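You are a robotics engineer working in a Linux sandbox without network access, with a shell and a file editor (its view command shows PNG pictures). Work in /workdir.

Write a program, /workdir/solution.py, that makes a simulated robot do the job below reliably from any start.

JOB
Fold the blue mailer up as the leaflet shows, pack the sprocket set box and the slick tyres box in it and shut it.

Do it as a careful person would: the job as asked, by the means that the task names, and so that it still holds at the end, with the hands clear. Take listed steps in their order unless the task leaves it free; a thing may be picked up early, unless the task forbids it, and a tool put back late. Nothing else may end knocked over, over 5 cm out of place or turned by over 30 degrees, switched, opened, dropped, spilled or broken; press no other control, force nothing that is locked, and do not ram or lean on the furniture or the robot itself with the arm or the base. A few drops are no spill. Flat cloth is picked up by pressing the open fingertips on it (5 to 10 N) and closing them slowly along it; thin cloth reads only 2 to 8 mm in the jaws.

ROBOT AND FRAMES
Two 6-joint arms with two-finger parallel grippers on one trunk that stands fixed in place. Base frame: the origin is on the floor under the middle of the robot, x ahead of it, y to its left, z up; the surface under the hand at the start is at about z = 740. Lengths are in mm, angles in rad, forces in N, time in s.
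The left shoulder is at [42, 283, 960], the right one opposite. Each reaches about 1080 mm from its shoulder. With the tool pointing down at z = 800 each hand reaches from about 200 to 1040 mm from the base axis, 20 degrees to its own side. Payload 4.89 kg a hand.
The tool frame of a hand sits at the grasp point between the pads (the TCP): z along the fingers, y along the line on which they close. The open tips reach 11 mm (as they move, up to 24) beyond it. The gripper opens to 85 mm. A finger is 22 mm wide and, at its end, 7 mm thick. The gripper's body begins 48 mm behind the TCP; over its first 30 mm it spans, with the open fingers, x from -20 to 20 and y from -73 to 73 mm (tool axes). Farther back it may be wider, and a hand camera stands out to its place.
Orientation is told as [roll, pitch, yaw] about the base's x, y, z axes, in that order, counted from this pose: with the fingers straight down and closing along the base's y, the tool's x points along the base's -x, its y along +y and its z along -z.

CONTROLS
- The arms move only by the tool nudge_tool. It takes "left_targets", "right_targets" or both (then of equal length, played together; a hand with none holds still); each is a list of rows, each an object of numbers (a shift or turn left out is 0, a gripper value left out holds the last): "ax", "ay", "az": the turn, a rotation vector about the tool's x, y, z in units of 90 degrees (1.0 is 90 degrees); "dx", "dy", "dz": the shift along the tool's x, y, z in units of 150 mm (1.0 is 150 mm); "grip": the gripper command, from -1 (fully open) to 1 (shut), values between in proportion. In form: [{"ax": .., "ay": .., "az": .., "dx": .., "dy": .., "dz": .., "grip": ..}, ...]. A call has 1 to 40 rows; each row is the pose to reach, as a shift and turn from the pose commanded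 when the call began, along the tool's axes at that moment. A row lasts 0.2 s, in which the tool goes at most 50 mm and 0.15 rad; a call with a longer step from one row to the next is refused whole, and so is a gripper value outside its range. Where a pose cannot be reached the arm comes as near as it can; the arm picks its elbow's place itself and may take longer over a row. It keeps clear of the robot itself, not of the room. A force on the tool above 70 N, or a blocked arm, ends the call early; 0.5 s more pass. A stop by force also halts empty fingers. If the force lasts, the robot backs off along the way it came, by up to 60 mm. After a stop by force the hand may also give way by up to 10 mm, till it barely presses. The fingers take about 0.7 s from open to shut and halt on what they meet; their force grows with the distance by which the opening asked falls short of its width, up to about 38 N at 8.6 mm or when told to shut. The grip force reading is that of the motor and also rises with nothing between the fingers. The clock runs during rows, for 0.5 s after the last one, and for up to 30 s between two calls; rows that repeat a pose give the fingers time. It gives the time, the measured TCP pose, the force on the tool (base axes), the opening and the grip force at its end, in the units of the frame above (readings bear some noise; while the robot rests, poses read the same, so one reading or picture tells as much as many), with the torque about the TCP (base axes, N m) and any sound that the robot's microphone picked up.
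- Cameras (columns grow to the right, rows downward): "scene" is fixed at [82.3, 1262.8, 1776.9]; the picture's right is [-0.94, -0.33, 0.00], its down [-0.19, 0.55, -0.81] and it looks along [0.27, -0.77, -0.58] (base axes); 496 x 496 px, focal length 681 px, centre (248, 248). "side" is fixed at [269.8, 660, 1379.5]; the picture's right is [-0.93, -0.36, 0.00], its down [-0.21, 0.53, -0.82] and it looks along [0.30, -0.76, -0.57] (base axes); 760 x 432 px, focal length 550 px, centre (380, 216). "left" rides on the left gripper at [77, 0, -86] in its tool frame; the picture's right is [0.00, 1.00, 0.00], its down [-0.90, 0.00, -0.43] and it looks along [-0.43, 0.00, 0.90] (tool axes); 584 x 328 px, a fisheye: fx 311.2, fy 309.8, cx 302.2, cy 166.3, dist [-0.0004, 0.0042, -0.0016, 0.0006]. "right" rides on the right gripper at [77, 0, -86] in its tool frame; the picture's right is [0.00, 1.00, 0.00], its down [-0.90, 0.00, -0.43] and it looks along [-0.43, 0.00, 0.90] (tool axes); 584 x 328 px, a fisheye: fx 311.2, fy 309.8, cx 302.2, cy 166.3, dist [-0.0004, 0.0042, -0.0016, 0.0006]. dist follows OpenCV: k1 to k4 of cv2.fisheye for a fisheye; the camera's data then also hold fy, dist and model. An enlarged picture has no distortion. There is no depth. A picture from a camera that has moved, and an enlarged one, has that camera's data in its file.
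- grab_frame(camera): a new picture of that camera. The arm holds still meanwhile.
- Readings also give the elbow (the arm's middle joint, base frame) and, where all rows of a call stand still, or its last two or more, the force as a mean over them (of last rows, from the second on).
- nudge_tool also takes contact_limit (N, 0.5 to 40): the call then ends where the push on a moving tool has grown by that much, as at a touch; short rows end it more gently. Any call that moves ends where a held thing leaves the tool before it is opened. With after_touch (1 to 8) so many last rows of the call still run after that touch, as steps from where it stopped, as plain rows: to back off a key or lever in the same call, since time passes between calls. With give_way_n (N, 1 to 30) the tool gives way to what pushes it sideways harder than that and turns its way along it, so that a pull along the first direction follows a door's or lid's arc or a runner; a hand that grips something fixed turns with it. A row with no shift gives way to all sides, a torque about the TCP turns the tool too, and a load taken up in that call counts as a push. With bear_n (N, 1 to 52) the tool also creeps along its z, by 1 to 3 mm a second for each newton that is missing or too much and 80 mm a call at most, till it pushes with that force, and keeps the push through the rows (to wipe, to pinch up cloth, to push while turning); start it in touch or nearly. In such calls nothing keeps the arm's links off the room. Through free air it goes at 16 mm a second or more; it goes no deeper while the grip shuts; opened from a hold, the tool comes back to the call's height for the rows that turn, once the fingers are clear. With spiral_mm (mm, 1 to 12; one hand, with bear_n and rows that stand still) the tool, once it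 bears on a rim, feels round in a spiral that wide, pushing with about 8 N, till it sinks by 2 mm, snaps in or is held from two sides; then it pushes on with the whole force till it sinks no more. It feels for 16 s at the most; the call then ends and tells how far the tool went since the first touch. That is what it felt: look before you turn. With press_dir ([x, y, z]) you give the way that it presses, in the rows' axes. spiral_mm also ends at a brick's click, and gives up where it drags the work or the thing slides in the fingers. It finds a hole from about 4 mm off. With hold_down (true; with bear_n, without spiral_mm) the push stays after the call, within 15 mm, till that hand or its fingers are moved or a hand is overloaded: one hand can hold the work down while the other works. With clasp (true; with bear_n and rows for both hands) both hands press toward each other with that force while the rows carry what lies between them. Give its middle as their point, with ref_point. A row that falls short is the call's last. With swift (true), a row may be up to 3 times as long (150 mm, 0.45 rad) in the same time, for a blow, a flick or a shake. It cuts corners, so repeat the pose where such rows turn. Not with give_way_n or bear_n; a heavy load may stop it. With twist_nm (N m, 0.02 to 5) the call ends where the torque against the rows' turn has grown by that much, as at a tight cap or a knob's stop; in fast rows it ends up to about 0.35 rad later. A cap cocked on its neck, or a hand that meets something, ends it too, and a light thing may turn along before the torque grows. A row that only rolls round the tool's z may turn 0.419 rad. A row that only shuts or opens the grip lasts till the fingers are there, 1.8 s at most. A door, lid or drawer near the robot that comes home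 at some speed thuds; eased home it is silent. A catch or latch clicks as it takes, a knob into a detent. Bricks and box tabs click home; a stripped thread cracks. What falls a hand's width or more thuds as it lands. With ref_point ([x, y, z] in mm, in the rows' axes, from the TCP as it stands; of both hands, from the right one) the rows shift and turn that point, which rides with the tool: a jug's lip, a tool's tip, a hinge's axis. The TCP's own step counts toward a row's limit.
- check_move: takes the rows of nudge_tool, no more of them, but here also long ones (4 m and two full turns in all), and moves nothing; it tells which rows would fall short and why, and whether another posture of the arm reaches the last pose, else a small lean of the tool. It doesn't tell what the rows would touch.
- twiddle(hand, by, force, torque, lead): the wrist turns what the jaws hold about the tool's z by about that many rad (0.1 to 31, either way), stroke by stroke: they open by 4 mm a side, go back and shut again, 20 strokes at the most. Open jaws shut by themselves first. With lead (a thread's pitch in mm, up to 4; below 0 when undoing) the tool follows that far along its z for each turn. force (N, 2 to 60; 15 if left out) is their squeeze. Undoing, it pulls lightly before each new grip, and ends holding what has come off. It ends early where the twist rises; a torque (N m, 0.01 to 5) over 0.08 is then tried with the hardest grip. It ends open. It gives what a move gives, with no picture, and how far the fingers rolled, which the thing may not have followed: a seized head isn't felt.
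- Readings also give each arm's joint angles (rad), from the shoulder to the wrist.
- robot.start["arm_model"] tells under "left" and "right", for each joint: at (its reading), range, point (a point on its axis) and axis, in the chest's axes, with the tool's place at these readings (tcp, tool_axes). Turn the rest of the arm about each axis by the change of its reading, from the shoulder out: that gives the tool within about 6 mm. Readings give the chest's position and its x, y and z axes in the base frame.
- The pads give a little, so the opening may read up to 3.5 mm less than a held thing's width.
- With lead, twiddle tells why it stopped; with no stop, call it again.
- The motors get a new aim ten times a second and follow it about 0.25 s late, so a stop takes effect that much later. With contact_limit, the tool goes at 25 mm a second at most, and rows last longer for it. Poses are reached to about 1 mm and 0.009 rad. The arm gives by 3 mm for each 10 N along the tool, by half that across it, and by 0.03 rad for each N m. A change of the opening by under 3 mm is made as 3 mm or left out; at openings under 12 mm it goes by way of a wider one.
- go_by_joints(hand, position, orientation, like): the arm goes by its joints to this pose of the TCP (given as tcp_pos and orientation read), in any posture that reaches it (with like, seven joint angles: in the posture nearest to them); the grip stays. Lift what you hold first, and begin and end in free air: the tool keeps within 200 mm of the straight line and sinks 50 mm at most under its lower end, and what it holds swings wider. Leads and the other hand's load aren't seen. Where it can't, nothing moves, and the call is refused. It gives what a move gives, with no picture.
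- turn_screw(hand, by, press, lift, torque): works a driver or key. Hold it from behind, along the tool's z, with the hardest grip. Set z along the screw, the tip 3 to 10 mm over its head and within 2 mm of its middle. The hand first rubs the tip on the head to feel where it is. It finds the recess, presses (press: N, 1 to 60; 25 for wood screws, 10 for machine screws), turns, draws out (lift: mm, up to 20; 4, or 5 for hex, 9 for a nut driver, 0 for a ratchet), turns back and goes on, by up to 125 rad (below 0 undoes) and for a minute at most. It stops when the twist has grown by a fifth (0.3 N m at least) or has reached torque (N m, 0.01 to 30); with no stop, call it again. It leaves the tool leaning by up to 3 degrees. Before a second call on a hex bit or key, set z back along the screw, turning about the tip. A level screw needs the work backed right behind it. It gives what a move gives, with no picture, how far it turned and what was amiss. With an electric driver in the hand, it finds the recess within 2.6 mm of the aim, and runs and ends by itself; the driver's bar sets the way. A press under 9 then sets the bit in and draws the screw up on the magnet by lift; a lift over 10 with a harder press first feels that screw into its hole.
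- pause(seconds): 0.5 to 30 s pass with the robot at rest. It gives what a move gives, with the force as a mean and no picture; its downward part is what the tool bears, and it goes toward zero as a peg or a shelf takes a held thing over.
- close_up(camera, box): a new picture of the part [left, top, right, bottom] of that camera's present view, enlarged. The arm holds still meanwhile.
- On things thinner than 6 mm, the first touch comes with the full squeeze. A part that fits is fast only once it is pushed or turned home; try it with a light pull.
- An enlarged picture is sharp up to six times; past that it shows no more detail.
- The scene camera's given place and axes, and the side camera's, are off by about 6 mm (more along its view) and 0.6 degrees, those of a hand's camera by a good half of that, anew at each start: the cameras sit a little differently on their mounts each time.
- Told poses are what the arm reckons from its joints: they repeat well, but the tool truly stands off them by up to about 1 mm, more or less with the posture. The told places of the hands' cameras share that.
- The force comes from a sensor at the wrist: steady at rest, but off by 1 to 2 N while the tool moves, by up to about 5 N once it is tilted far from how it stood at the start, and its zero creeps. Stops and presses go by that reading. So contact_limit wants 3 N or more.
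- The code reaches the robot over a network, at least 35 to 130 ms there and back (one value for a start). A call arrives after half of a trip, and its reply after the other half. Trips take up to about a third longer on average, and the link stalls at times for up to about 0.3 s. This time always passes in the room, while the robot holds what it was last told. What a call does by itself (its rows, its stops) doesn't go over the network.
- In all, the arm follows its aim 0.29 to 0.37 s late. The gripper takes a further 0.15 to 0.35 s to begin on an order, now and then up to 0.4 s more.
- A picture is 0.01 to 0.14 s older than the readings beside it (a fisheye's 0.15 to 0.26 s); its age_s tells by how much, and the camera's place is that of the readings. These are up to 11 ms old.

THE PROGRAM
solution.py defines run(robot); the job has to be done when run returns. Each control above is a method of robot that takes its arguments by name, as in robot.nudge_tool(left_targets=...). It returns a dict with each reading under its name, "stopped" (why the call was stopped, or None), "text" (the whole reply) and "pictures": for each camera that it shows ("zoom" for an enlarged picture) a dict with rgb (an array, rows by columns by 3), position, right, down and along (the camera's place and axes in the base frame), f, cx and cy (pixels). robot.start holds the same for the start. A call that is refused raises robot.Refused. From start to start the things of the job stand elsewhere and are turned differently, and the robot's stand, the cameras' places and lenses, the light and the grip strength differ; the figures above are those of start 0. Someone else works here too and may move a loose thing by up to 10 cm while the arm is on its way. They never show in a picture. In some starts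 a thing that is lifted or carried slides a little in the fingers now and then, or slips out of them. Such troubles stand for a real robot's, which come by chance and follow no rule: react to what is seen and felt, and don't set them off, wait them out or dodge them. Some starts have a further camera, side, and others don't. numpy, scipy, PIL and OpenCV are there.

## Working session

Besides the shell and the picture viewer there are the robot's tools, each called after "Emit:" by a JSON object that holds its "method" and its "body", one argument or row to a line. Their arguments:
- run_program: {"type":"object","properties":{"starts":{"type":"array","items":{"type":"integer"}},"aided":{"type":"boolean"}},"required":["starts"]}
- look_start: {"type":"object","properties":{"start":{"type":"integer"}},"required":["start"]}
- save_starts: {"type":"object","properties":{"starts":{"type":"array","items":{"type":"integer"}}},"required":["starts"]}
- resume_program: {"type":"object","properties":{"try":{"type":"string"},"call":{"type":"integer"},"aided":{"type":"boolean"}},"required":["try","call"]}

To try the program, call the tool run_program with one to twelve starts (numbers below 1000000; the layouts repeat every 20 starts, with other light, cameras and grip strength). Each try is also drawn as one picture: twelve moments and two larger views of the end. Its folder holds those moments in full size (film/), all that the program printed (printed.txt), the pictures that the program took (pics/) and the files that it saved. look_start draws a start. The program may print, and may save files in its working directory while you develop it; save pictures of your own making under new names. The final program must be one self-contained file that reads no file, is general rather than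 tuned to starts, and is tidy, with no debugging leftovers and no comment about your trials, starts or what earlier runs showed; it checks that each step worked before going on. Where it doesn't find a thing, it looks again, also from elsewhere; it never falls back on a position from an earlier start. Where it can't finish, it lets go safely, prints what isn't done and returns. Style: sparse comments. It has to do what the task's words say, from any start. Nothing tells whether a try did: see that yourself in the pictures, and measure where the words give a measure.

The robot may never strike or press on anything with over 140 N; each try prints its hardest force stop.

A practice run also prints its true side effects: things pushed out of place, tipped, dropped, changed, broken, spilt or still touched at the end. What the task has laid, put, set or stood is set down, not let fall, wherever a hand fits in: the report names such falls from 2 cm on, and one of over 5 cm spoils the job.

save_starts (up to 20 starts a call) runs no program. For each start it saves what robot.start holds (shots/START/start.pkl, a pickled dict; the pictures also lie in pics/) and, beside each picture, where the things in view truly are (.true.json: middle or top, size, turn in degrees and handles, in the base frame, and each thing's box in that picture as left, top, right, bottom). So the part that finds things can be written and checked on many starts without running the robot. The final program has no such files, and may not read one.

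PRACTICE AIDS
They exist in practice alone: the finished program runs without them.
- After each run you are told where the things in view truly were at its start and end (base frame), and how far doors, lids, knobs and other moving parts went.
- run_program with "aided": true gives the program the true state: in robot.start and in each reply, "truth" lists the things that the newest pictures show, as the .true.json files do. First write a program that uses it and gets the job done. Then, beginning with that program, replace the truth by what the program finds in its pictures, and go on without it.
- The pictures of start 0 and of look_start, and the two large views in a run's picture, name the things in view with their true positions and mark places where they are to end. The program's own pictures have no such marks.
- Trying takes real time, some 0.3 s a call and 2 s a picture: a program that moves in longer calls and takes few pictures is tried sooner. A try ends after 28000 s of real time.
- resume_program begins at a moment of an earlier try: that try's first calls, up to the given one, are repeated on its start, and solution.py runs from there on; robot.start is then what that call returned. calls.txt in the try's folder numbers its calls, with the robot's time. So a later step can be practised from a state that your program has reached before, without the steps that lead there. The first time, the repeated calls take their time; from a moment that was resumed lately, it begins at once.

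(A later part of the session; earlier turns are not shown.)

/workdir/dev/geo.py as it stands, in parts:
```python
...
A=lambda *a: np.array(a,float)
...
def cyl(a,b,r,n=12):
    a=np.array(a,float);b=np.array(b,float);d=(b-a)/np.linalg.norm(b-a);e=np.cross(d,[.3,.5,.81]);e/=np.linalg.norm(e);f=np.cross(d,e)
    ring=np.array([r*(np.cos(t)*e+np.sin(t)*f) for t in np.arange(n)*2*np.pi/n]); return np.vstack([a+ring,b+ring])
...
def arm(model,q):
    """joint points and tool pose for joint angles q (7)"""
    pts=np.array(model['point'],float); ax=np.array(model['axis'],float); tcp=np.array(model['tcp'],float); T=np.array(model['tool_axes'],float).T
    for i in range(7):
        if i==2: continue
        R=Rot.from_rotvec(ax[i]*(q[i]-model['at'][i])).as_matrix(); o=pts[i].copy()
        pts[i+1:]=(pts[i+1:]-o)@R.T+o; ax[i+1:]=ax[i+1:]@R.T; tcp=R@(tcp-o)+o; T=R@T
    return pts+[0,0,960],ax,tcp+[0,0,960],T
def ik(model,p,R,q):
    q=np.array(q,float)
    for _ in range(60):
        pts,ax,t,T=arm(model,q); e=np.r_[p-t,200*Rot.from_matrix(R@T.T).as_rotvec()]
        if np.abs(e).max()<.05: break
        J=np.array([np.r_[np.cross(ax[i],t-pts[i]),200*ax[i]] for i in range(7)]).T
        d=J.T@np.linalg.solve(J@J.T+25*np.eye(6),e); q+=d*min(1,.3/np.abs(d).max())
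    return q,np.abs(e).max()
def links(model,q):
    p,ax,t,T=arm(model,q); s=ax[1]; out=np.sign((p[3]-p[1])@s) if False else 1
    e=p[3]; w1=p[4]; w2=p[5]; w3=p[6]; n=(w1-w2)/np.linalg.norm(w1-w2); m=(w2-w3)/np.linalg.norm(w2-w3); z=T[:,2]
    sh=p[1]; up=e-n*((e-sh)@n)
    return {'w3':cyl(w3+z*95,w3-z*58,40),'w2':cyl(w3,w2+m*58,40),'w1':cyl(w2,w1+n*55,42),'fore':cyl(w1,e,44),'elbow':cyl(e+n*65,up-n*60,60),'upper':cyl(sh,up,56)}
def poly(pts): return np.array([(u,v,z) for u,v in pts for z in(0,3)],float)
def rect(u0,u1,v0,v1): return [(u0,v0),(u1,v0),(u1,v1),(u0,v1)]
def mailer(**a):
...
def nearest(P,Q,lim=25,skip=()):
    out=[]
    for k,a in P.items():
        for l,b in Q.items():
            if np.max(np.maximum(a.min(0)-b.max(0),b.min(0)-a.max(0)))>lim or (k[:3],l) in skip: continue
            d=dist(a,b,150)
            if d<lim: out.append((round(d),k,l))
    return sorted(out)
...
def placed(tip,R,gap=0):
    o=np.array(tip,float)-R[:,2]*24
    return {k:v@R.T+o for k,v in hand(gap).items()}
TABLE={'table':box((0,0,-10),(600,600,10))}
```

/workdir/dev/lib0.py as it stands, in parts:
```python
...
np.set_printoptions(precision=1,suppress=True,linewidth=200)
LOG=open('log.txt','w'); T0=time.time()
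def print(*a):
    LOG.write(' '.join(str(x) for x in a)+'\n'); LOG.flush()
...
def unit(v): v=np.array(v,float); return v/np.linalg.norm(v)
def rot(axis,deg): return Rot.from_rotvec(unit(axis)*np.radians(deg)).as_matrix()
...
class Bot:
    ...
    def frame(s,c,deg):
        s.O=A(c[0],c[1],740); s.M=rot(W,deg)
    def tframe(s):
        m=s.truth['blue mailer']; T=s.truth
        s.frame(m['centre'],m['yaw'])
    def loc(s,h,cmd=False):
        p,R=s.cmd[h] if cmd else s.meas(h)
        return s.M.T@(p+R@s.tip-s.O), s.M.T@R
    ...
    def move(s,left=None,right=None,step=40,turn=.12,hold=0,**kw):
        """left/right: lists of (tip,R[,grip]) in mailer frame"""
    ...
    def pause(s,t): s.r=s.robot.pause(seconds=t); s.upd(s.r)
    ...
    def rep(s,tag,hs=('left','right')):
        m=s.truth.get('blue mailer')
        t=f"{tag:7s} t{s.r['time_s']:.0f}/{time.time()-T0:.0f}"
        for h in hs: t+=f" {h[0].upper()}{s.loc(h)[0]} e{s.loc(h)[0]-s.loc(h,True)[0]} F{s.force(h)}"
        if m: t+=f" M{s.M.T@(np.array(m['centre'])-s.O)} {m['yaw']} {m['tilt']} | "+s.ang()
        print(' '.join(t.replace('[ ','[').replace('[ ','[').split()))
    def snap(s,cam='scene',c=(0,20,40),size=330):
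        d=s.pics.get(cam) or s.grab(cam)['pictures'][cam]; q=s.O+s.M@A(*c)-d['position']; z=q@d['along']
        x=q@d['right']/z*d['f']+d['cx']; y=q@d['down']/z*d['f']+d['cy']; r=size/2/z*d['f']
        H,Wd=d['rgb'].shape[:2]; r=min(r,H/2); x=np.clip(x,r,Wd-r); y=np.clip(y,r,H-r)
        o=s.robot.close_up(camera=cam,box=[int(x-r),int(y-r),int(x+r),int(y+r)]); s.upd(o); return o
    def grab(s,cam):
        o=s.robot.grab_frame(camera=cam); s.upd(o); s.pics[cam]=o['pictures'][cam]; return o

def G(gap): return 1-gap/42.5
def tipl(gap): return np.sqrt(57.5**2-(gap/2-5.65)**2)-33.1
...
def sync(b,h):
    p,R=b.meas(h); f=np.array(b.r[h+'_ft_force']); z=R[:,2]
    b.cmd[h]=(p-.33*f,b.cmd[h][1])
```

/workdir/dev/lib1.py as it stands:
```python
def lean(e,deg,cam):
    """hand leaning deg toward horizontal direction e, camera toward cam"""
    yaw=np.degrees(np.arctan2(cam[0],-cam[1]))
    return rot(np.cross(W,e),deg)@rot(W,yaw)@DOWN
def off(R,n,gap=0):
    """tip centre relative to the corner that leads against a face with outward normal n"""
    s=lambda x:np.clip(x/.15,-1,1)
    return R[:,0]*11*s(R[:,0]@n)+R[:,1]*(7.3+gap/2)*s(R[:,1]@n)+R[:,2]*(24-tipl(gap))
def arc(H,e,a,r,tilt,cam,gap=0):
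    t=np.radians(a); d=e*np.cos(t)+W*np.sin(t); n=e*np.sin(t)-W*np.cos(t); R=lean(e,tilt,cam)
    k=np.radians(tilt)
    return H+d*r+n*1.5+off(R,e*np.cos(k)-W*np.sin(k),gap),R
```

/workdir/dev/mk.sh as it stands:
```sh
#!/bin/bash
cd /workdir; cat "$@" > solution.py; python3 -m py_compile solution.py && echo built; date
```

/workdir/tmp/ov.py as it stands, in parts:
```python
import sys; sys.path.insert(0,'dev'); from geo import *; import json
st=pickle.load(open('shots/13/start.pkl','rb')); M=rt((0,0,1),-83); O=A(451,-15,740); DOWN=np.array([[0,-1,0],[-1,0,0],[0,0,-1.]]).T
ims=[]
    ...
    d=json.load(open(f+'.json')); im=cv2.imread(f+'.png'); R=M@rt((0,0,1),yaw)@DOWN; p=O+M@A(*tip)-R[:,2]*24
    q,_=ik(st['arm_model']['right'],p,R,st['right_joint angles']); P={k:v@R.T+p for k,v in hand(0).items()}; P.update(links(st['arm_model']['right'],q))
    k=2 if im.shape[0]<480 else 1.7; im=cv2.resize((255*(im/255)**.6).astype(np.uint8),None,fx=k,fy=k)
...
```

```bash
cd /workdir && cat >> dev/lib1.py <<'E'
def ear(s,k,e,wa=82,rad=34,tilt=50,z=16,gapn=1.5):
    w=np.radians(wa); t=np.radians(e); m=A(0,-k*np.sin(w),np.cos(w)); h=z
    H=A(s*80,k*(51.5+h*np.cos(w)),1.5+h*np.sin(w)); d=s*U*np.cos(t)+m*np.sin(t); n=s*U*np.sin(t)-m*np.cos(t)
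    R=lean(s*U,tilt,-V); p=H+d*rad+n*gapn+off(R,n); p[2]=z
    return p,R
E
cat > tmp/c1.py <<'E'
import sys; sys.path.insert(0,'dev')
from geo import *
exec(open('dev/lib0.py').read().replace("LOG=open('log.txt','w')","LOG=sys.stdout")); exec(open('dev/lib1.py').read())
hold_=placed((-25,-5,7),lean(-U,35,-V),0)
for tilt in(40,50):
 for k,n in((-1,'RFE'),(1,'RBE')):
  for e in(-15,0,30,60,90,120,150):
    tip,R=ear(1,k,e,tilt=tilt); h=placed(tip,R); M=mailer(BW=82,L=0,FW=82,**{n:max(e,0)},**({'RFE':90} if k>0 else {}))
    print(tilt,n,e,tip,nearest(h,{**M,**TABLE},10,skip=[('pad',n)])[:4],nearest(h,hold_,25)[:2])
print(nearest(hold_,M,20))
E
python3 tmp/c1.py
```

```text
40 RFE -15 [108.4 -74.9  16. ] [(4, 'fol+', 'RFE'), (4, 'spr+', 'RFE'), (10, 'fol-', 'RFE')] []
40 RFE 0 [117.4 -66.2  16. ] [(3, 'fol+', 'RFE'), (8, 'pad-', 'ROW')] []
40 RFE 30 [115.9 -49.2  16. ] [(7, 'fol+', 'RFE'), (8, 'pad-', 'ROW')] []
40 RFE 60 [104.  -36.3  16. ] [(8, 'pad-', 'ROW')] []
40 RFE 90 [ 87.2 -20.1  16. ] [(8, 'pad-', 'ROW')] []
40 RFE 120 [ 70.  -12.8  16. ] [(7, 'pad-', 'base')] []
40 RFE 150 [ 57.  -24.6  16. ] [(7, 'pad-', 'base'), (8, 'spr+', 'RFE')] []
40 RBE -15 [108.4  74.9  16. ] [(0, 'cou+', 'RLW'), (0, 'drv+', 'RLW'), (4, 'fol+', 'RBE'), (4, 'spr+', 'RBE')] []
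40 RBE 0 [117.4  66.2  16. ] [(0, 'cou+', 'RLW'), (0, 'drv+', 'RLW'), (3, 'fol+', 'RBE'), (8, 'pad-', 'ROW')] []
40 RBE 30 [115.9  49.2  16. ] [(2, 'cou+', 'RLW'), (4, 'drv+', 'RLW'), (7, 'fol+', 'RBE'), (8, 'pad-', 'ROW')] []
40 RBE 60 [104.   36.3  16. ] [(8, 'pad-', 'ROW')] []
40 RBE 90 [87.2 20.1 16. ] [(8, 'pad-', 'ROW')] []
40 RBE 120 [70.  12.8 16. ] [(6, 'plug', 'RLW'), (7, 'pad-', 'base'), (8, 'pad-', 'RFE'), (8, 'spr+', 'RFE')] []
40 RBE 150 [57.  24.6 16. ] [(0, 'plug', 'RLW'), (4, 'body', 'RLW'), (5, 'palm', 'RLW'), (7, 'pad-', 'base')] []
50 RFE -15 [110.6 -74.9  16. ] [(6, 'fol+', 'RFE'), (8, 'spr+', 'RFE')] []
50 RFE 0 [117.4 -66.2  16. ] [(7, 'pad-', 'ROW'), (8, 'fol+', 'RFE')] []
50 RFE 30 [115.  -49.2  16. ] [(7, 'pad-', 'ROW')] []
50 RFE 60 [103.1 -36.3  16. ] [(7, 'pad-', 'ROW')] []
50 RFE 90 [ 86.3 -20.1  16. ] [(7, 'pad-', 'ROW')] []
50 RFE 120 [ 69.1 -12.8  16. ] [(7, 'pad-', 'base')] []
50 RFE 150 [ 56.1 -24.6  16. ] [(6, 'pad-', 'base')] []
50 RBE -15 [110.6  74.9  16. ] [(6, 'fol+', 'RBE'), (8, 'spr+', 'RBE'), (9, 'cou+', 'RLW')] []
50 RBE 0 [117.4  66.2  16. ] [(7, 'pad-', 'ROW'), (8, 'fol+', 'RBE')] []
50 RBE 30 [115.   49.2  16. ] [(7, 'pad-', 'ROW')] []
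50 RBE 60 [103.1  36.3  16. ] [(7, 'pad-', 'ROW')] []
50 RBE 90 [86.3 20.1 16. ] [(7, 'pad-', 'ROW')] []
50 RBE 120 [69.1 12.8 16. ] [(7, 'pad-', 'base'), (8, 'pad-', 'RFE'), (9, 'pad+', 'RFE')] []
50 RBE 150 [56.1 24.6 16. ] [(6, 'pad-', 'base')] []
[(0, 'pad+', 'base'), (2, 'pad-', 'base'), (14, 'plug', 'LLW'), (17, 'plug', 'L')]
```

```bash
cd /workdir && cat >> dev/lib1.py <<'E'
def meet(b,h,H,e,r,cam):
    p,R=arc(H,e,0,r+8,0,cam)
    b.move(**{h:[(p+W*14,R,1)]}); b.move(**{h:[(p-W*6,)]},step=4,contact_limit=4)
    z=b.loc(h)[0][2]; q=arc(H,e,0,r-7,0,cam)[0]; q[2]=p[2]=z+.4
    b.move(**{h:[(p,),(q,)]},step=3,contact_limit=5)
    t=b.loc(h)[0]; dr=(t-arc(H,e,0,r,0,cam)[0])@e; b.rep('meet',(h,)); print('  z',round(z,1),'dr',round(dr,1))
    return H+W*z+e*dr
def press(b,h,p,R,n=30,gap=0):
    low=abs(R[2,0])*11+abs(R[2,1])*(7.3+gap/2)+3; o=R[:,2]*(24-tipl(gap))
    b.move(**{h:[(A(p[0],p[1],low+8)+o,R,G(gap))]}); b.move(**{h:[(A(p[0],p[1],low-8)+o,)]},step=4,contact_limit=5)
    d=b.loc(h,True)[1].T@(-W)
    b.move(**{h:[(None,)]},hold=3,bear_n=n,hold_down=True,press_dir=list(d)); b.rep('hold',(h,))
def unpress(b,h,up=40):
    sync(b,h); p,R=b.loc(h,True); b.move(**{h:[(p+W*20,),(p+W*up,)]},step=20)
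def go(b,h,way,tag='',**kw):
    for _ in range(3):
        if b.move(**{h:way},**kw): break
        if 'held thing' not in b.r['stopped']: b.rep('STOP'); raise RuntimeError(b.r['stopped'])
        p=b.loc(h)[0]; i=int(np.argmin([np.linalg.norm(w[0]-p) for w in way])); way=way[min(i+1,len(way)-1):]
    if tag: b.rep(tag,(h,))
E
cat > dev/e2.py <<'E'
def front(b,u,h='right'):
    H=meet(b,h,A(u,-51.5,1.5),-V,62.5,U); f=lambda L:[arc(H,-V,a,62.5+d,t,U) for a,d,t in L]
    go(b,h,f([(0,-3.5,0)]),'pre',step=2)
    go(b,h,f([(4,-3.5,10),(8,-3.5,20),(14,-4,30)]),'a14',step=4,turn=.09)
    go(b,h,f([(25,-5,35),(40,-6,35),(55,-8,35)]),'a55',step=8)
    return H
def front2(b,H,h='right'):
    f=lambda L:[arc(H,-V,a,62.5+d,t,U) for a,d,t in L]
    go(b,h,f([(70,-12,35),(90,-14,25),(115,-14,10),(141,-14,0)]),'a141',step=12); b.pause(4); b.rep('w',(h,))
    go(b,h,f([(115,-14,0),(90,-12,15),(65,-5,25)])+[(A(H[0],-110,110),lean(V,0,U))],'rel',step=20)
def back(b,h='right'):
    H=meet(b,h,A(95,51.5,1.5),V,151,U); f=lambda L:[arc(A(u,H[1],H[2]),V,a,r,t,U) for a,r,t,u in L]
    go(b,h,f([(0,148,0,95)]),'pre',step=2)
    go(b,h,f([(3,148,8,95),(8,147,20,95),(15,145,30,95)]),'a15',step=6,turn=.09)
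    go(b,h,f([(30,140,40,95),(45,133,48,93)]),'a45',step=15)
    go(b,h,f([(58,122,50,90),(70,105,48,80)]),'a70',step=15); b.snap('scene',(0,50,80),400)
    go(b,h,f([(80,85,45,45),(90,75,38,10),(105,68,25,0)]),'a105',step=20)
    go(b,h,f([(122,60,12,0),(141,55,0,0)]),'a141',step=12); b.pause(4); b.rep('w',(h,)); b.snap('scene',(0,50,80),400)
    go(b,h,f([(120,60,12,0),(95,70,35,0),(70,80,52,30)])+[(A(170,110,90),lean(V,40,U))],'rel',step=25)
def run(robot):
    b=Bot(robot); b.tframe(); m=b.truth['blue mailer']; b.rep('start'); c=m['centre']
    if abs(c[0]-461)<2:
        b.frame(c,-90); R=rot(W,-48)@lean(U,0,-V)
        b.move(left=[(A(0,0,60),R,G(80))]); b.grab('left')
        for n in(6,15):
            press(b,'left',(0,0),R,n,80); sync(b,'left')
            R2=rot(W,45)@R; p=b.loc('left',True)[0]
            b.move(left=[(p,R2)],turn=.1); b.rep('turn',('left',)); R=R2
            b.move(left=[(p+A(0,-20,0),)],step=10); b.rep('drag',('left',)); b.move(left=[(p,)],step=10); b.rep('drag',('left',))
            unpress(b,'left')
        return
    b.grab('scene')
    RH=lean(-U,20,-U)
    if abs(c[0]-451)<2:
        b.move(left=[(A(-142,0,60),RH,G(80))],right=[(A(60,-125,90),lean(V,0,U),1)])
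        press(b,'left',(-142,0),RH,35,80)
        H=front(b,-30); front2(b,H)
    else:
        b.move(left=[(A(-142,0,60),RH,G(80))],right=[(A(95,220,90),lean(V,0,U),1)])
        press(b,'left',(-142,0),RH,35,80)
        back(b)
    b.snap('scene',(0,50,80),400)
E
dev/mk.sh dev/lib0.py dev/lib1.py dev/e2.py
```

```text
built
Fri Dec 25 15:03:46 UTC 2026
```

Emit:
{"method": "run_program", "body": {
  "starts": [11,13,4],
  "aided": true
}}

```text
start 11: the program ran to its end; ended at 22 s after 16 calls; force stops 0; side effects: none; picture: runs/014_start11/film.png
truly, at the start (base frame, mm): blue mailer middle [461.0, 38.0, 741.0], turned 175.0 degrees; sprocket set box middle [449.0, 312.0, 749.0], turned -26.0 degrees; blue mailer inside top [461.0, 34.0, 743.0], turned 175.0 degrees; slick tyres box middle [523.0, -304.0, 749.0], turned 178.0 degrees; blue mailer left lid wing middle [540.0, -135.0, 741.0], turned to 0.0 degrees (shut 90.0, open 0.0); blue mailer tuck flap middle [438.0, -203.0, 741.0], turned to -0.0 degrees (shut 90.0, open 0.0); blue mailer lid middle [445.0, -126.0, 741.0], turned to -0.0 degrees (shut 90.0, open 0.0); blue mailer left back ear middle [555.0, -53.0, 741.0], turned to 0.0 degrees (shut 90.0, open 0.0); blue mailer left front ear middle [571.0, 109.0, 741.0], turned to -0.0 degrees (shut 90.0, open 0.0); blue mailer front wall middle [469.0, 120.0, 741.0], turned to 0.0 degrees (shut 90.0, open 0.0); blue mailer back wall middle [453.0, -45.0, 741.0], turned to -0.0 degrees (shut 90.0, open 0.0); mailer leaflet middle [840.0, -20.0, 873.0], turned -90.0 degrees; blue mailer left wall top middle [610.0, 24.0, 741.0], turned to -0.0 degrees (shut 90.0, open 0.0); blue mailer left inner wall middle [644.0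, 20.0, 741.0], turned to -0.0 degrees (shut 90.0, open 0.0); blue mailer left outer wall middle [576.0, 27.0, 741.0], turned to -0.0 degrees (shut 90.0, open 0.0); blue mailer right lid wing middle [351.0, -117.0, 741.0], turned to 0.0 degrees (shut 90.0, open 0.0)
truly, at the end (base frame, mm): blue mailer middle [459.0, 41.0, 742.0], turned 176.0 degrees; sprocket set box middle [449.0, 312.0, 749.0], turned -26.0 degrees; blue mailer inside top [458.0, 37.0, 743.0], turned 176.0 degrees; slick tyres box middle [523.0, -304.0, 749.0], turned 178.0 degrees; blue mailer back wall middle [453.0, -42.0, 741.0], turned to 0.0 degrees (shut 90.0, open 0.0); blue mailer front wall middle [464.0, 123.0, 742.0], turned to 0.1 degrees (shut 90.0, open 0.0); blue mailer left outer wall middle [573.0, 33.0, 742.0], turned to 0.0 degrees (shut 90.0, open 0.0); blue mailer right outer wall middle [344.0, 49.0, 742.0], turned to 0.2 degrees (shut 90.0, open 0.0); blue mailer left back ear middle [556.0, -47.0, 742.0], turned to 0.3 degrees (shut 90.0, open 0.0); blue mailer right back ear middle [351.0, -34.0, 742.0], turned to 0.3 degrees (shut 90.0, open 0.0); blue mailer left front ear middle [567.0, 115.0, 742.0], turned to 0.0 degrees (shut 90.0, open 0.0); blue mailer right front ear middle [362.0, 129.0, 742.0], turned to 0.0 degrees (shut 90.0, open 0.0); blue mailer left wall top middle [608.0, 31.0, 742.0], turned to 0.0 degrees (shut 90.0, open 0.0); blue mailer right wall top middle [309.0, 51.0, 742.0], turned to -0.0 degrees (shut 90.0, open 0.0); blue mailer lid middle [448.0, -123.0, 742.0], turned to 0.0 degrees (shut 90.0, open 0.0); blue mailer left inner wall middle [642.0, 28.0, 742.0], turned to 0.0 degrees (shut 90.0, open 0.0)
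truly, parts that move: blue mailer left lid wing turns from 90 (shut) to 0 (open) degrees: 0 at the start, 0 to 0 on the way, 0 at the end; blue mailer tuck flap turns from 90 (shut) to 0 (open) degrees: -0 at the start, -0 to -0 on the way, -0 at the end; blue mailer lid turns from 90 (shut) to 0 (open) degrees: -0 at the start, -0 to -0 on the way, 0 at the end; blue mailer left back ear turns from 90 (shut) to 0 (open) degrees: 0 at the start, 0 to 0.3 on the way, 0.3 at the end; blue mailer left front ear turns from 90 (shut) to 0 (open) degrees: -0 at the start, -0 to -0 on the way, 0 at the end; blue mailer front wall turns from 90 (shut) to 0 (open) degrees: 0 at the start, 0 to 0.1 on the way, 0.1 at the end; blue mailer back wall turns from 90 (shut) to 0 (open) degrees: -0 at the start, -0 to -0 on the way, 0 at the end; blue mailer left wall top turns from 90 (shut) to 0 (open) degrees: -0 at the start, -0 to -0 on the way, 0 at the end

start 13: the program ran to its end; ended at 29 s after 15 calls; force stops 0; side effects: spares mailer left roll is still touched; picture: runs/014_start13/film.png
truly, at the start (base frame, mm): blue mailer middle [451.0, -15.0, 741.0], turned -83.0 degrees; sprocket set box middle [577.0, 275.0, 749.0], turned 129.0 degrees; blue mailer inside top [455.0, -14.0, 743.0], turned -83.0 degrees; slick tyres box middle [509.0, -392.0, 749.0], turned 1.0 degrees; blue mailer right inner wall middle [474.0, -197.0, 741.0], turned to -0.0 degrees (shut 90.0, open 0.0); blue mailer right wall top middle [469.0, -163.0, 741.0], turned to -0.0 degrees (shut 90.0, open 0.0); blue mailer right back ear middle [544.0, -106.0, 741.0], turned to 0.0 degrees (shut 90.0, open 0.0); blue mailer left lid wing middle [602.0, 100.0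, 741.0], turned to 0.0 degrees (shut 90.0, open 0.0); blue mailer right outer wall middle [465.0, -129.0, 741.0], turned to -0.0 degrees (shut 90.0, open 0.0); blue mailer right lid wing middle [626.0, -88.0, 741.0], turned to 0.0 degrees (shut 90.0, open 0.0); blue mailer left back ear middle [519.0, 97.0, 741.0], turned to 0.0 degrees (shut 90.0, open 0.0); blue mailer right front ear middle [383.0, -127.0, 741.0], turned to -0.0 degrees (shut 90.0, open 0.0); blue mailer tuck flap middle [691.0, 16.0, 741.0], turned to -0.0 degrees (shut 90.0, open 0.0); blue mailer left inner wall middle [428.0, 168.0, 741.0], turned to -0.0 degrees (shut 90.0, open 0.0); blue mailer left wall top middle [432.0, 134.0, 741.0], turned to -0.0 degrees (shut 90.0, open 0.0); blue mailer lid middle [614.0, 6.0, 741.0], turned to -0.0 degrees (shut 90.0, open 0.0)
truly, at the end (base frame, mm): blue mailer middle [458.0, -13.0, 742.0], turned -81.0 degrees; sprocket set box middle [577.0, 275.0, 749.0], turned 129.0 degrees; blue mailer inside top [462.0, -12.0, 743.0], turned -81.0 degrees; slick tyres box middle [509.0, -392.0, 749.0], turned 1.0 degrees; blue mailer left wall top middle [434.0, 136.0, 741.0], turned to -0.9 degrees (shut 90.0, open 0.0); blue mailer left outer wall middle [440.0, 101.0, 742.0], turned to -0.1 degrees (shut 90.0, open 0.0); blue mailer left inner wall middle [429.0, 169.0, 742.0], turned to 2.1 degrees (shut 90.0, open 0.0); blue mailer left front ear middle [361.0, 76.0, 746.0], turned to 0.0 degrees (shut 90.0, open 0.0); blue mailer left back ear middle [522.0, 102.0, 742.0], turned to 0.1 degrees (shut 90.0, open 0.0); blue mailer front wall middle [376.0, -25.0, 746.0], turned to 8.0 degrees (shut 90.0, open 0.0); blue mailer back wall middle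 [540.0, 1.0, 742.0], turned to -0.1 degrees (shut 90.0, open 0.0); blue mailer left lid wing middle [605.0, 107.0, 742.0], turned to 0.3 degrees (shut 90.0, open 0.0); blue mailer right front ear middle [393.0, -127.0, 746.0], turned to 0.0 degrees (shut 90.0, open 0.0); blue mailer lid middle [620.0, 13.0, 742.0], turned to 0.0 degrees (shut 90.0, open 0.0); blue mailer right outer wall middle [476.0, -126.0, 742.0], turned to 0.0 degrees (shut 90.0, open 0.0); blue mailer right wall top middle [481.0, -161.0, 742.0], turned to -0.0 degrees (shut 90.0, open 0.0)
truly, parts that move: blue mailer right inner wall turns from 90 (shut) to 0 (open) degrees: -0 at the start, -0 to -0 on the way, -0 at the end; blue mailer right wall top turns from 90 (shut) to 0 (open) degrees: -0 at the start, -0 to -0 on the way, -0 at the end; blue mailer right back ear turns from 90 (shut) to 0 (open) degrees: 0 at the start, 0 to 0 on the way, 0 at the end; blue mailer left lid wing turns from 90 (shut) to 0 (open) degrees: 0 at the start, 0 to 0.3 on the way, 0.3 at the end; blue mailer right outer wall turns from 90 (shut) to 0 (open) degrees: -0 at the start, -0 to -0 on the way, 0 at the end; blue mailer right lid wing turns from 90 (shut) to 0 (open) degrees: 0 at the start, 0 to 0 on the way, 0 at the end; blue mailer left back ear turns from 90 (shut) to 0 (open) degrees: 0 at the start, 0 to 0.1 on the way, 0.1 at the end; blue mailer right front ear turns from 90 (shut) to 0 (open) degrees: -0 at the start, -0 to -0 on the way, 0 at the end

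start 4: the program ran to its end; ended at 32 s after 19 calls; force stops 0; side effects: spares mailer left roll is still touched; spares mailer left inner is still touched; picture: runs/014_start4/film.png
truly, at the start (base frame, mm): blue mailer middle [547.0, -3.0, 741.0], turned -89.0 degrees; sprocket set box middle [643.0, 288.0, 749.0], turned 131.0 degrees; blue mailer inside top [551.0, -3.0, 743.0], turned -89.0 degrees; slick tyres box middle [682.0, -243.0, 749.0], turned -27.0 degrees; blue mailer left inner wall middle [544.0, 181.0, 741.0], turned to -0.0 degrees (shut 90.0, open 0.0); blue mailer left wall top middle [545.0, 147.0, 741.0], turned to -0.0 degrees (shut 90.0, open 0.0); blue mailer right inner wall middle [550.0, -187.0, 741.0], turned to -0.0 degrees (shut 90.0, open 0.0); blue mailer right wall top middle [549.0, -153.0, 741.0], turned to -0.0 degrees (shut 90.0, open 0.0); blue mailer right outer wall middle [549.0, -118.0, 741.0], turned to -0.0 degrees (shut 90.0, open 0.0); blue mailer left outer wall middle [545.0, 112.0, 741.0], turned to -0.0 degrees (shut 90.0, open 0.0); blue mailer right back ear middle [630.0, -104.0, 741.0], turned to 0.0 degrees (shut 90.0, open 0.0); blue mailer left back ear middle [627.0, 101.0, 741.0], turned to 0.0 degrees (shut 90.0, open 0.0); blue mailer right front ear middle [467.0, -107.0, 741.0], turned to -0.0 degrees (shut 90.0, open 0.0); blue mailer left front ear middle [464.0, 98.0, 741.0], turned to -0.0 degrees (shut 90.0, open 0.0); blue mailer right lid wing middle [713.0, -95.0, 741.0], turned to 0.0 degrees (shut 90.0, open 0.0); blue mailer left lid wing middle [710.0, 95.0, 741.0], turned to 0.0 degrees (shut 90.0, open 0.0)
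truly, at the end (base frame, mm): blue mailer middle [547.0, -3.0, 742.0], turned -89.0 degrees; sprocket set box middle [643.0, 288.0, 749.0], turned 131.0 degrees; blue mailer inside top [551.0, -3.0, 743.0], turned -89.0 degrees; slick tyres box middle [682.0, -243.0, 749.0], turned -27.0 degrees; blue mailer left wall top middle [545.0, 147.0, 741.0], turned to -1.2 degrees (shut 90.0, open 0.0); blue mailer left outer wall middle [546.0, 112.0, 742.0], turned to -0.0 degrees (shut 90.0, open 0.0); blue mailer left inner wall middle [545.0, 181.0, 742.0], turned to 1.8 degrees (shut 90.0, open 0.0); blue mailer left back ear middle [627.0, 101.0, 742.0], turned to -0.0 degrees (shut 90.0, open 0.0); blue mailer left front ear middle [464.0, 99.0, 742.0], turned to -0.0 degrees (shut 90.0, open 0.0); blue mailer right lid wing middle [713.0, -95.0, 742.0], turned to -0.0 degrees (shut 90.0, open 0.0); blue mailer right back ear middle [630.0, -104.0, 742.0], turned to -0.0 degrees (shut 90.0, open 0.0); blue mailer right inner wall middle [550.0, -186.0, 742.0], turned to 0.0 degrees (shut 90.0, open 0.0); blue mailer right wall top middle [550.0, -152.0, 742.0], turned to 0.0 degrees (shut 90.0, open 0.0); blue mailer back wall middle [630.0, -1.0, 742.0], turned to -0.0 degrees (shut 90.0, open 0.0); blue mailer front wall middle [465.0, -4.0, 742.0], turned to 0.0 degrees (shut 90.0, open 0.0); blue mailer left lid wing middle [710.0, 95.0, 742.0], turned to -0.0 degrees (shut 90.0, open 0.0)
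truly, parts that move: blue mailer left inner wall turns from 90 (shut) to 0 (open) degrees: -0 at the start, -0 to 1.8 on the way, 1.8 at the end; blue mailer left wall top turns from 90 (shut) to 0 (open) degrees: -0 at the start, -1.5 to -0 on the way, -1.2 at the end; blue mailer right inner wall turns from 90 (shut) to 0 (open) degrees: -0 at the start, -0 to -0 on the way, 0 at the end; blue mailer right wall top turns from 90 (shut) to 0 (open) degrees: -0 at the start, -0 to -0 on the way, 0 at the end; blue mailer right outer wall turns from 90 (shut) to 0 (open) degrees: -0 at the start, -0 to -0 on the way, 0 at the end; blue mailer left outer wall turns from 90 (shut) to 0 (open) degrees: -0 at the start, -0.1 to -0 on the way, -0 at the end; blue mailer right back ear turns from 90 (shut) to 0 (open) degrees: 0 at the start, 0 to 0 on the way, -0 at the end; blue mailer left back ear turns from 90 (shut) to 0 (open) degrees: 0 at the start, 0 to 0 on the way, -0 at the end
```

```bash
cd /workdir; for d in $(ls -d runs/* | tail -3); do echo $d; cat $d/log.txt; done
```

```text
runs/014_start11
start t0/0 L[-104.3 -322.5 226.2] e[0. 0. 0.] F[0. 0. 0.] R[-162.4 270.2 243.1] e[0. 0. 0.] F[0. 0. 0.] M[0. 0. 1.] 175.0 0 |
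   ! ["stopped in row 4 (left hand): touch"]
hold t7/14 L[-0.1 0.1 -7.8] e[0. 0. -0.2] F[-1.8 -0.9 5.4] M[0. 0. 1.] 175.0 0 |
turn t10/20 L[-0.2 0.1 -8. ] e[-0.6 -0.3 1.6] F[0.2 -1.2 5.4] M[-3. -4. 1.] 176.0 0 |
drag t11/23 L[-0.1 -19.2 -7.9] e[-0.6 0.4 1.7] F[-0.3 2.5 4.4] M[-3. -13. 1.] 176.0 0 |
drag t12/25 L[-0.3 -1.1 -8.1] e[-0.7 -1.5 1.5] F[-0.4 -3.4 6.1] M[-3. -2. 1.] 176.0 0 |
   ! ["stopped in row 4 (left hand): touch"]
hold t17/34 L[0.3 -0.5 -8.8] e[0.1 -0.1 -1.3] F[-2. -3.5 14.1] M[-3. -2. 1.] 176.0 0 |
turn t19/39 L[1.4 0.4 -9.9] e[0.5 -0.2 3.6] F[2. -1.3 8.4] M[-3. -2. 1.] 176.0 0 |
drag t20/42 L[-0.1 -17.7 -9.6] e[-1.1 1.7 3.9] F[-1.6 3.2 9.1] M[-1. -13. 1.] 177.0 0 |
drag t21/45 L[0.7 -1.2 -10.4] e[-0.2 -1.8 3.1] F[0.9 -3.8 9.4] M[-3. -2. 1.] 176.0 0 |
   ! ['stopped in row 2 (left hand): the held thing left the tool; the commanded pose is now the measured one']
runs/014_start13
start t0/0 L[-271.3 256.7 297.7] e[0. 0. 0.] F[0. 0. 0.] R[341.5 94. 267.6] e[0. 0. 0.] F[0. 0. 0.] M[0. 0. 1.] -83.0 0 |
   ! ["stopped in row 4 (left hand): touch"]
hold t8/15 L[-137.4 0.4 -6.6] e[0.7 0.8 -2.4] F[-0.3 -3.6 31.3] M[0. 0. 2.] -83.0 0 | LWT-1 LIW1
   ! ["stopped in row 5 (right hand): touch"]
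   ! ["stopped in row 6 (right hand): touch"]
meet t13/28 R[-30.3 -119.5 0.9] e[0. 0. 0.] F[-0.2 -0.7 -0.8] M[-0.9 1.1 2. ] -82.0 0 | LWT-1 LIW1
  z 0.3 dr -1.8
pre t14/30 R[-30.5 -118. 0.2] e[-0.5 -2. -0.2] F[0.1 -6.6 -0.5] M[-0.9 1.1 2. ] -82.0 0 | LWT-1 LIW1
a14 t16/36 R[-30.1 -114.6 10.9] e[-0.1 -1.4 -0.1] F[1.3 -6. -0.8] M[-0.6 3.1 7. ] -82.0 1 | FW7 LOW-2 LWT2 LIW2
a55 t18/41 R[-30.3 -88.1 41.4] e[-0.3 0.2 -0.1] F[1. -0.8 0.1] M[-2. 8.3 2. ] -81.0 0 | FW8 LWT-1 LIW2
a141 t21/48 R[-30.9 -19.9 33.4] e[-0.9 0.4 -0.2] F[0.5 -0.4 -0.8] M[-2.1 7.3 2. ] -81.0 0 | FW8 LWT-1 LIW2
w t25/58 R[-30.1 -20.2 33.8] e[-0.1 0.1 0.2] F[-0.2 -0.5 -0.9] M[-2.1 7.3 2. ] -81.0 0 | FW8 LWT-1 LIW2
rel t29/66 R[-30.5 -110.3 109.8] e[-0.5 -0.3 -0.2] F[0.4 -0.6 -1.2] M[-1.1 7.2 2. ] -81.0 0 | FW8 LWT-1 LIW2
runs/014_start4
start t0/0 L[-285.7 32.2 246.8] e[0. 0. 0.] F[0. 0. 0.] R[168.7 27.8 287.2] e[0. 0. 0.] F[0. 0. 0.] M[0. 0. 1.] -89.0 0 |
   ! ["stopped in row 4 (left hand): touch"]
hold t8/15 L[-138.1 0.8 -7.2] e[0.5 0.8 -3.2] F[3.1 -3.8 30.8] M[0. 0. 2.] -89.0 0 | LWT-1 LIW2
   ! ["stopped in row 5 (right hand): touch"]
meet t12/25 R[95. 204.3 2.8] e[-0. 1.5 2.3] F[-0.1 2.8 4.3] M[0. 0. 2.] -89.0 0 | LWT-2 LIW2
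  z 0.1 dr -5.5
pre t13/27 R[94.9 203.2 2.8] e[-0.1 1.9 2.6] F[-0.7 2.5 3.9] M[0. 0. 2.] -89.0 0 | LWT-2 LIW2
a15 t16/33 R[94.8 193.3 33.3] e[-0.2 0.4 -0.8] F[0.9 -0.1 0.7] M[0. 0. 2.] -89.0 0 | LWT-2 LIW2
   ! ['right hand out of reach, approached as far as the arm can: row 5 (row 5: joint 3 at its end (1 is at the shoulder); short by 10.0 mm and 0.052 rad)']
a45 t17/36 R[94.9 162.9 73.4] e[1.9 16.8 -15.8] F[1.1 -0.1 1.4] M[0. 0. 2.] -89.0 0 | LWT-2 LIW2
a70 t19/40 R[82.3 104.7 72.2] e[2.3 16.3 -22.2] F[0.9 -0.2 1.1] M[0. 0. 2.] -89.0 0 | LWT-2 LIW2
a105 t22/48 R[2.2 57.2 37.4] e[2.2 20.7 -27.3] F[0.6 0.2 0.9] M[0. 0. 2.] -89.0 0 | LWT-2 LIW2
a141 t24/52 R[1.8 34.5 8.1] e[1.8 23. -29.4] F[-0.8 0.1 0.1] M[0. 0. 2.] -89.0 0 | LWT-2 LIW2
w t28/61 R[1.8 34.5 8. ] e[1.8 23. -29.5] F[-0.9 0.2 0. ] M[0. 0. 2.] -89.0 0 | LWT-1 LIW2
rel t32/72 R[172.4 127.5 69.6] e[2.4 17.5 -20.4] F[0.4 0.4 0.3] M[0. 0. 2.] -89.0 0 | LWT-1 LIW2
```

```bash
cd /workdir
cat > tmp/c0.py <<'E'
import sys; sys.path.insert(0,'dev')
from geo import *
exec(open('dev/lib0.py').read().replace("LOG=open('log.txt','w')","LOG=sys.stdout")); exec(open('dev/lib1.py').read())
import pickle
ST=pickle.load(open('shots/13/start.pkl','rb')); AM=ST['arm_model']
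def hdir(az,tilt): return A(np.cos(np.radians(az)),np.sin(np.radians(az)),0)
def pose(az,tilt,cam): return lean(hdir(az,0),tilt,hdir(cam,0))
def reach(h,tip,R,c,yaw=-90,q=None):
    M=rot(W,yaw); Rw=M@R; p=A(c[0],c[1],740)+M@tip-Rw[:,2]*24
    q0=np.array(AM[h]['at'] if q is None else q,float); p0,_,t0,T0=arm(AM[h],q0); rv=Rot.from_matrix(T0.T@Rw).as_rotvec()
    for f in np.linspace(.125,1,8): q0,e=ik(AM[h],t0+(p-t0)*f,T0@Rot.from_rotvec(rv*f).as_matrix(),q0)
    rg=np.array(AM[h]['range']); mg=np.delete(np.minimum(q0-rg[:,0],rg[:,1]-q0),2)
    return q0,e,mg.min()
E
cat > tmp/c1.py <<'E'
exec(open('tmp/c0.py').read())
res=[]
for FW in(0,82):
  M=mailer(BW=140,L=5,FW=FW); M2=mailer(BW=120,L=8,FW=FW); M.update({k+'2':M2[k] for k in('L','LLW','LBE','BW')}); M.update(TABLE)
  out=[]
  for u,v in[(-60,-25),(-65,-32)]:
   for az in(180,195,210):
    for tilt in(55,62,70):
     for roll in(0,45,90,135):
      R=pose(az,tilt,az+90+roll); z=3+abs(R[2,0])*11+abs(R[2,1])*7.3
      n=nearest(placed((u,v,z),R),M,25,skip=[('pad','base'),('pad','table'),('pad','FW')][:3 if FW==0 else 2]+[('pad','LOW'),('pad','LFE')][:2 if FW==0 else 1])
      n=[x for x in n if not(x[1][:3]=='fol' and x[2] in('LOW','base','table','FW','LFE') and FW==0 and x[0]>3)]
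      out.append((n[0][0] if n else 25,u,v,az,tilt,roll,n[:2]))
  out.sort(key=lambda x:-x[0])
  print(FW)
  for o in out[:6]: print(o)
E
python3 tmp/c1.py
```

```text
0
(0, -60, -25, 180, 55, 0, [(0, 'cou+', 'table'), (0, 'cou-', 'LLW')])
(0, -60, -25, 180, 55, 45, [(0, 'cou-', 'LLW'), (0, 'cou-', 'LLW2')])
(0, -60, -25, 180, 55, 90, [(0, 'cou-', 'LBE'), (0, 'cou-', 'LLW')])
(0, -60, -25, 180, 55, 135, [(0, 'cou+', 'LLW'), (0, 'cou-', 'LBE')])
(0, -60, -25, 180, 62, 0, [(0, 'cou+', 'LIW'), (0, 'cou+', 'LOW')])
(0, -60, -25, 180, 62, 45, [(0, 'cou+', 'table'), (0, 'cou-', 'LLW')])
82
(0, -60, -25, 180, 55, 0, [(0, 'cou+', 'table'), (0, 'cou-', 'LLW')])
(0, -60, -25, 180, 55, 45, [(0, 'cou+', 'LFE'), (0, 'cou-', 'LLW')])
(0, -60, -25, 180, 55, 90, [(0, 'cou+', 'LFE'), (0, 'cou-', 'LBE')])
(0, -60, -25, 180, 55, 135, [(0, 'cou+', 'LFE'), (0, 'cou+', 'LLW')])
(0, -60, -25, 180, 62, 0, [(0, 'cou+', 'LIW'), (0, 'cou+', 'LOW')])
(0, -60, -25, 180, 62, 45, [(0, 'cou+', 'LFE'), (0, 'cou+', 'table')])
```

```bash
cd /workdir && cat > tmp/c1.py <<'E'
exec(open('tmp/c0.py').read())
np.set_printoptions(precision=2)
for h in('left','right'):
    p,ax,t,T=arm(AM[h],AM[h]['at']); print(h,np.array(AM[h]['at']));
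    for a,b in zip(p,ax): print('  ',a.round(),b)
    print('  ',t)
E
python3 tmp/c1.py
```

```text
left [ 0.    0.3   0.    1.43  1.73  1.57 -0.  ]
   [ 60. 420. 960.] [ 0.  0. -1.]
   [ 60. 282. 960.] [0. 1. 0.]
   [ 60. 282. 960.] [0. 0. 0.]
   [ 186.  413. 1366.] [0. 1. 0.]
   [ 572.  413. 1304.] [-0. -1.  0.]
   [ 572.  286. 1304.] [ 1. -0. -0.]
   [ 672.  286. 1204.] [0. 0. 1.]
   [ 672.4  285.8 1061.7]
right [-0.11  0.09  0.    1.77  1.86  1.57 -0.11]
   [  60. -420.  960.] [0. 0. 1.]
   [  75. -283.  960.] [0.11 0.99 0.  ]
   [  75. -283.  960.] [0. 0. 0.]
   [  98. -417. 1383.] [0.11 0.99 0.  ]
   [ 472. -458. 1273.] [-0.11 -0.99  0.  ]
   [ 486. -331. 1273.] [-0.99  0.11 -0.  ]
   [ 586. -342. 1174.] [ 0. -0. -1.]
   [ 585.9 -342.1 1031.6]
```

View /workdir/runs/014_start4/film.png

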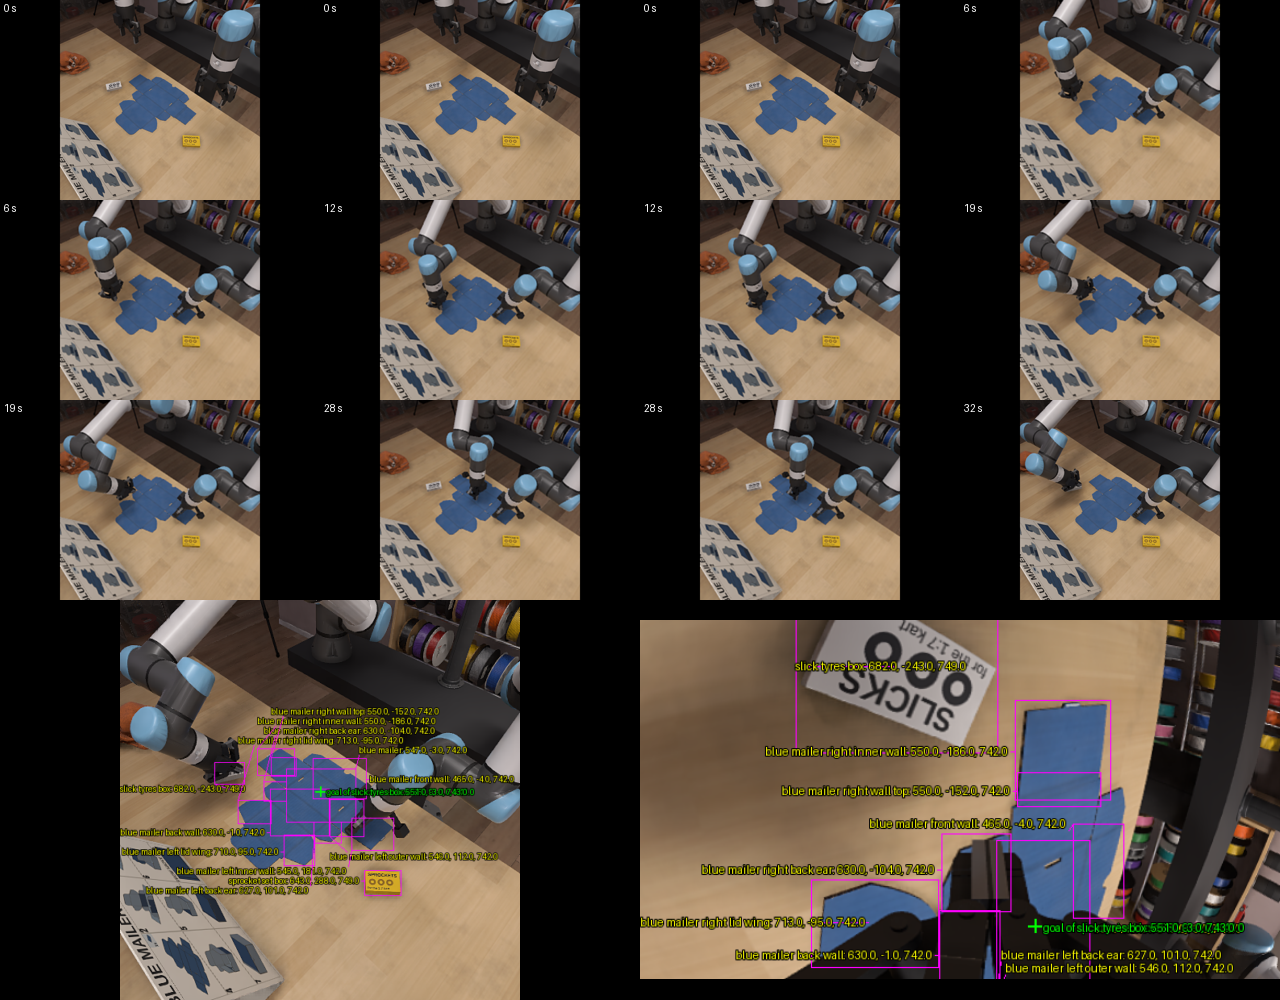

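```bash
cd /workdir && python3 - <<'E'
s=open('dev/geo.py').read()
a=s.index('def links'); b=s.index('def poly')
s=s[:a]+'''def links(model,q):
    p,ax,t,T=arm(model,q); h=-T[:,2]; wc=t+h*242; m=(p[5]-wc)/100; n=(p[4]-p[5])/127
    return {'w3':cyl(wc-h*60,wc+h*58,42),'w2':cyl(wc,p[5]+m*58,42),'w1':cyl(p[5],p[4]+n*55,42),'fore':cyl(p[4],p[3],46),'elbow':cyl(p[3]+n*65,p[3]-n*190,60)}
'''+s[b:]
open('dev/geo.py','w').write(s)
E
cat >> tmp/c0.py <<'E'
def aim(az,tilt,xhint):
    """hand body toward azimuth az (from +u) and tilt from vertical; camera as near xhint as can be"""
    h=hdir(az,0)*np.sin(np.radians(tilt))+W*np.cos(np.radians(tilt)); z=-h; x=unit(xhint-z*(z@xhint)); return np.c_[x,np.cross(z,x),z]
def leaf(vf=270,yaw=0,uc=0):
    R=rot(W,yaw); return {'leaf':np.array([R@A(u,v,z)+A(uc,vf,0) for u in(-210,210) for v,z in((0,0),(140,265),(193,0))])}
CS=[(660,-9),(386,12),(510,-154),(534,90)]
def rch(h,tip,R,Q,yaw=-90):
    o=[]
    for c in CS:
        q,e,m=reach(h,tip,R,c,yaw,Q.get((h,c))); Q[h,c]=q; o.append(f"{m:.2f}"+('!' if e>1 else '')+('s' if abs(np.sin(q[5]))<.4 else ''))
    return ' '.join(o)
def whole(h,tip,R,Q,c=CS[1],gap=0):
    P=placed(tip,R,gap); M=rot(W,-90)
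    P.update({k:(v-A(c[0],c[1],740))@M for k,v in links(AM[h],Q[h,c]).items()}); return P
E
cat > tmp/c1.py <<'E'
exec(open('tmp/c0.py').read())
Q={}; RH=aim(180,45,-V); tH=A(-45,15,8); print(rch('left',tH,RH,Q)); hold_=whole('left',tH,RH,Q)
def P(a,r,u,az,tilt,xh,dn=0):
    t=np.radians(a); n=A(0,np.sin(t),-np.cos(t)); R=aim(az,tilt,xh)
    return A(u,51.5+r*np.cos(t),1.5+r*np.sin(t))+n*(1.5+dn)+off(R,n),R
print('phase 1')
for a,r,u,az,tilt,dn in[(10,182,55,0,45,8),(25,180,52,0,55,8),(38,175,55,15,62,5),(47,168,60,30,68,2),(52,135,68,35,70,0),(58,105,68,35,68,0),(68,88,68,35,62,0),(83,85,68,35,52,0)]:
    tip,R=P(a,r,u,az,tilt,-V,dn); r_=rch('right',tip,R,Q); h=whole('right',tip,R,Q); M=mailer(BW=a-3,L=8,FW=82)
    print(a,tip,r_,nearest(h,{**M,**TABLE,**leaf()},14,skip=[('pad',k) for k in M])[:4],nearest(h,hold_,25)[:2],nearest(hold_,M,10,skip=[('pad','base')])[:2])
print('phase 2')
RH=aim(180,45,-V); tH=A(-100,-20,8); print(rch('left',tH,RH,Q)); hold_=whole('left',tH,RH,Q)
for a,r,u,az,tilt,xh in[(50,85,75,35,68,-V),(65,85,65,40,60,-V+U),(80,82,45,45,52,U),(95,75,10,50,42,U),(110,68,0,55,30,U),(125,60,0,60,15,U),(140,55,0,60,0,U)]:
    tip,R=P(a,r,u,az,tilt,xh); r_=rch('right',tip,R,Q); h=whole('right',tip,R,Q); M=mailer(BW=a-1,L=6,FW=82)
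    print(a,tip,r_,nearest(h,{**M,**TABLE,**leaf()},14,skip=[('pad',k) for k in M])[:4],nearest(h,hold_,25)[:2],nearest(hold_,M,14,skip=[('pad','LOW'),('pad','base')])[:3])
E
python3 tmp/c1.py
```

```text
1.13 0.37 0.95 0.69
phase 1
10 [ 60.2 243.4  18.7] 0.76 0.99 1.13 0.95 [(6, 'pad-', 'table'), (9, 'fol+', 'TF')] [] []
25 [ 56.3 229.7  63.1] 0.82 0.92 1.18 1.00 [(10, 'fol+', 'TF')] [] []
38 [ 56.4 204.1  96.6] 0.60 1.05 1.15 1.02 [] [] []
47 [ 58.6 178.4 113.3] -0.18! 1.26 1.03 0.90 [] [] []
52 [ 65.6 145.1  97.9] -0.20! 1.24 1.02 0.90 [(12, 'spr+', 'RLW'), (13, 'fol+', 'RLW'), (13, 'spr-', 'RLW')] [] []
58 [ 66.1 117.8  80.7] -0.40 1.14 1.08 0.96 [(3, 'spr+', 'RLW'), (4, 'cou+', 'RLW'), (4, 'fol+', 'RLW'), (10, 'spr-', 'RLW')] [] []
68 [67.4 95.4 73.4] -0.75 1.03 1.17 1.05 [(4, 'spr+', 'RLW'), (7, 'cou+', 'RLW'), (7, 'fol+', 'RLW'), (8, 'spr-', 'RLW')] [] []
83 [67.4 73.2 79.2] -1.01 0.91 1.24 1.17 [(7, 'spr+', 'RLW'), (8, 'spr-', 'RLW'), (13, 'fol+', 'RLW'), (13, 'fol-', 'RLW')] [] [(0, 'plug', 'LLW')]
phase 2
0.98 0.21 0.76 0.57
50 [ 73.1 116.7  56.6] -0.43 1.13 1.05 0.94 [(0, 'cou+', 'RLW'), (0, 'fol+', 'RLW'), (0, 'spr+', 'RLW'), (8, 'spr-', 'RLW')] [] []
65 [60.4 99.7 72.1] -0.57 1.11 1.15 1.01 [(0, 'cou+', 'RLW'), (1, 'fol+', 'RLW'), (6, 'spr+', 'RLW'), (14, 'cou+', 'L')] [] []
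80 [35.9 76.8 81.7] -0.70 1.08 1.25 1.06 [(2, 'cou+', 'RLW'), (5, 'cou+', 'L'), (5, 'fol+', 'L'), (5, 'fol+', 'RLW')] [] []
95 [ 0.1 55.2 76.2] -0.82 1.07 1.27 1.09 [(12, 'cou+', 'L'), (12, 'fol+', 'L')] [] []
110 [-10.5  37.6  65.7] -0.99 1.03 1.15 1.14 [] [] [(10, 'cou-', 'LLW'), (11, 'drv-', 'LLW')]
125 [-7.  25.7 50.9] -1.20 0.95 0.99 1.19 [] [] [(0, 'cou-', 'LLW'), (0, 'drv-', 'LLW'), (9, 'fol-', 'LLW')]
140 [ 0.  17.6 38.1] -1.40 0.87 0.82 1.23 [] [] [(0, 'cou-', 'LLW'), (0, 'fol-', 'LLW'), (9, 'spr-', 'LLW')]
```

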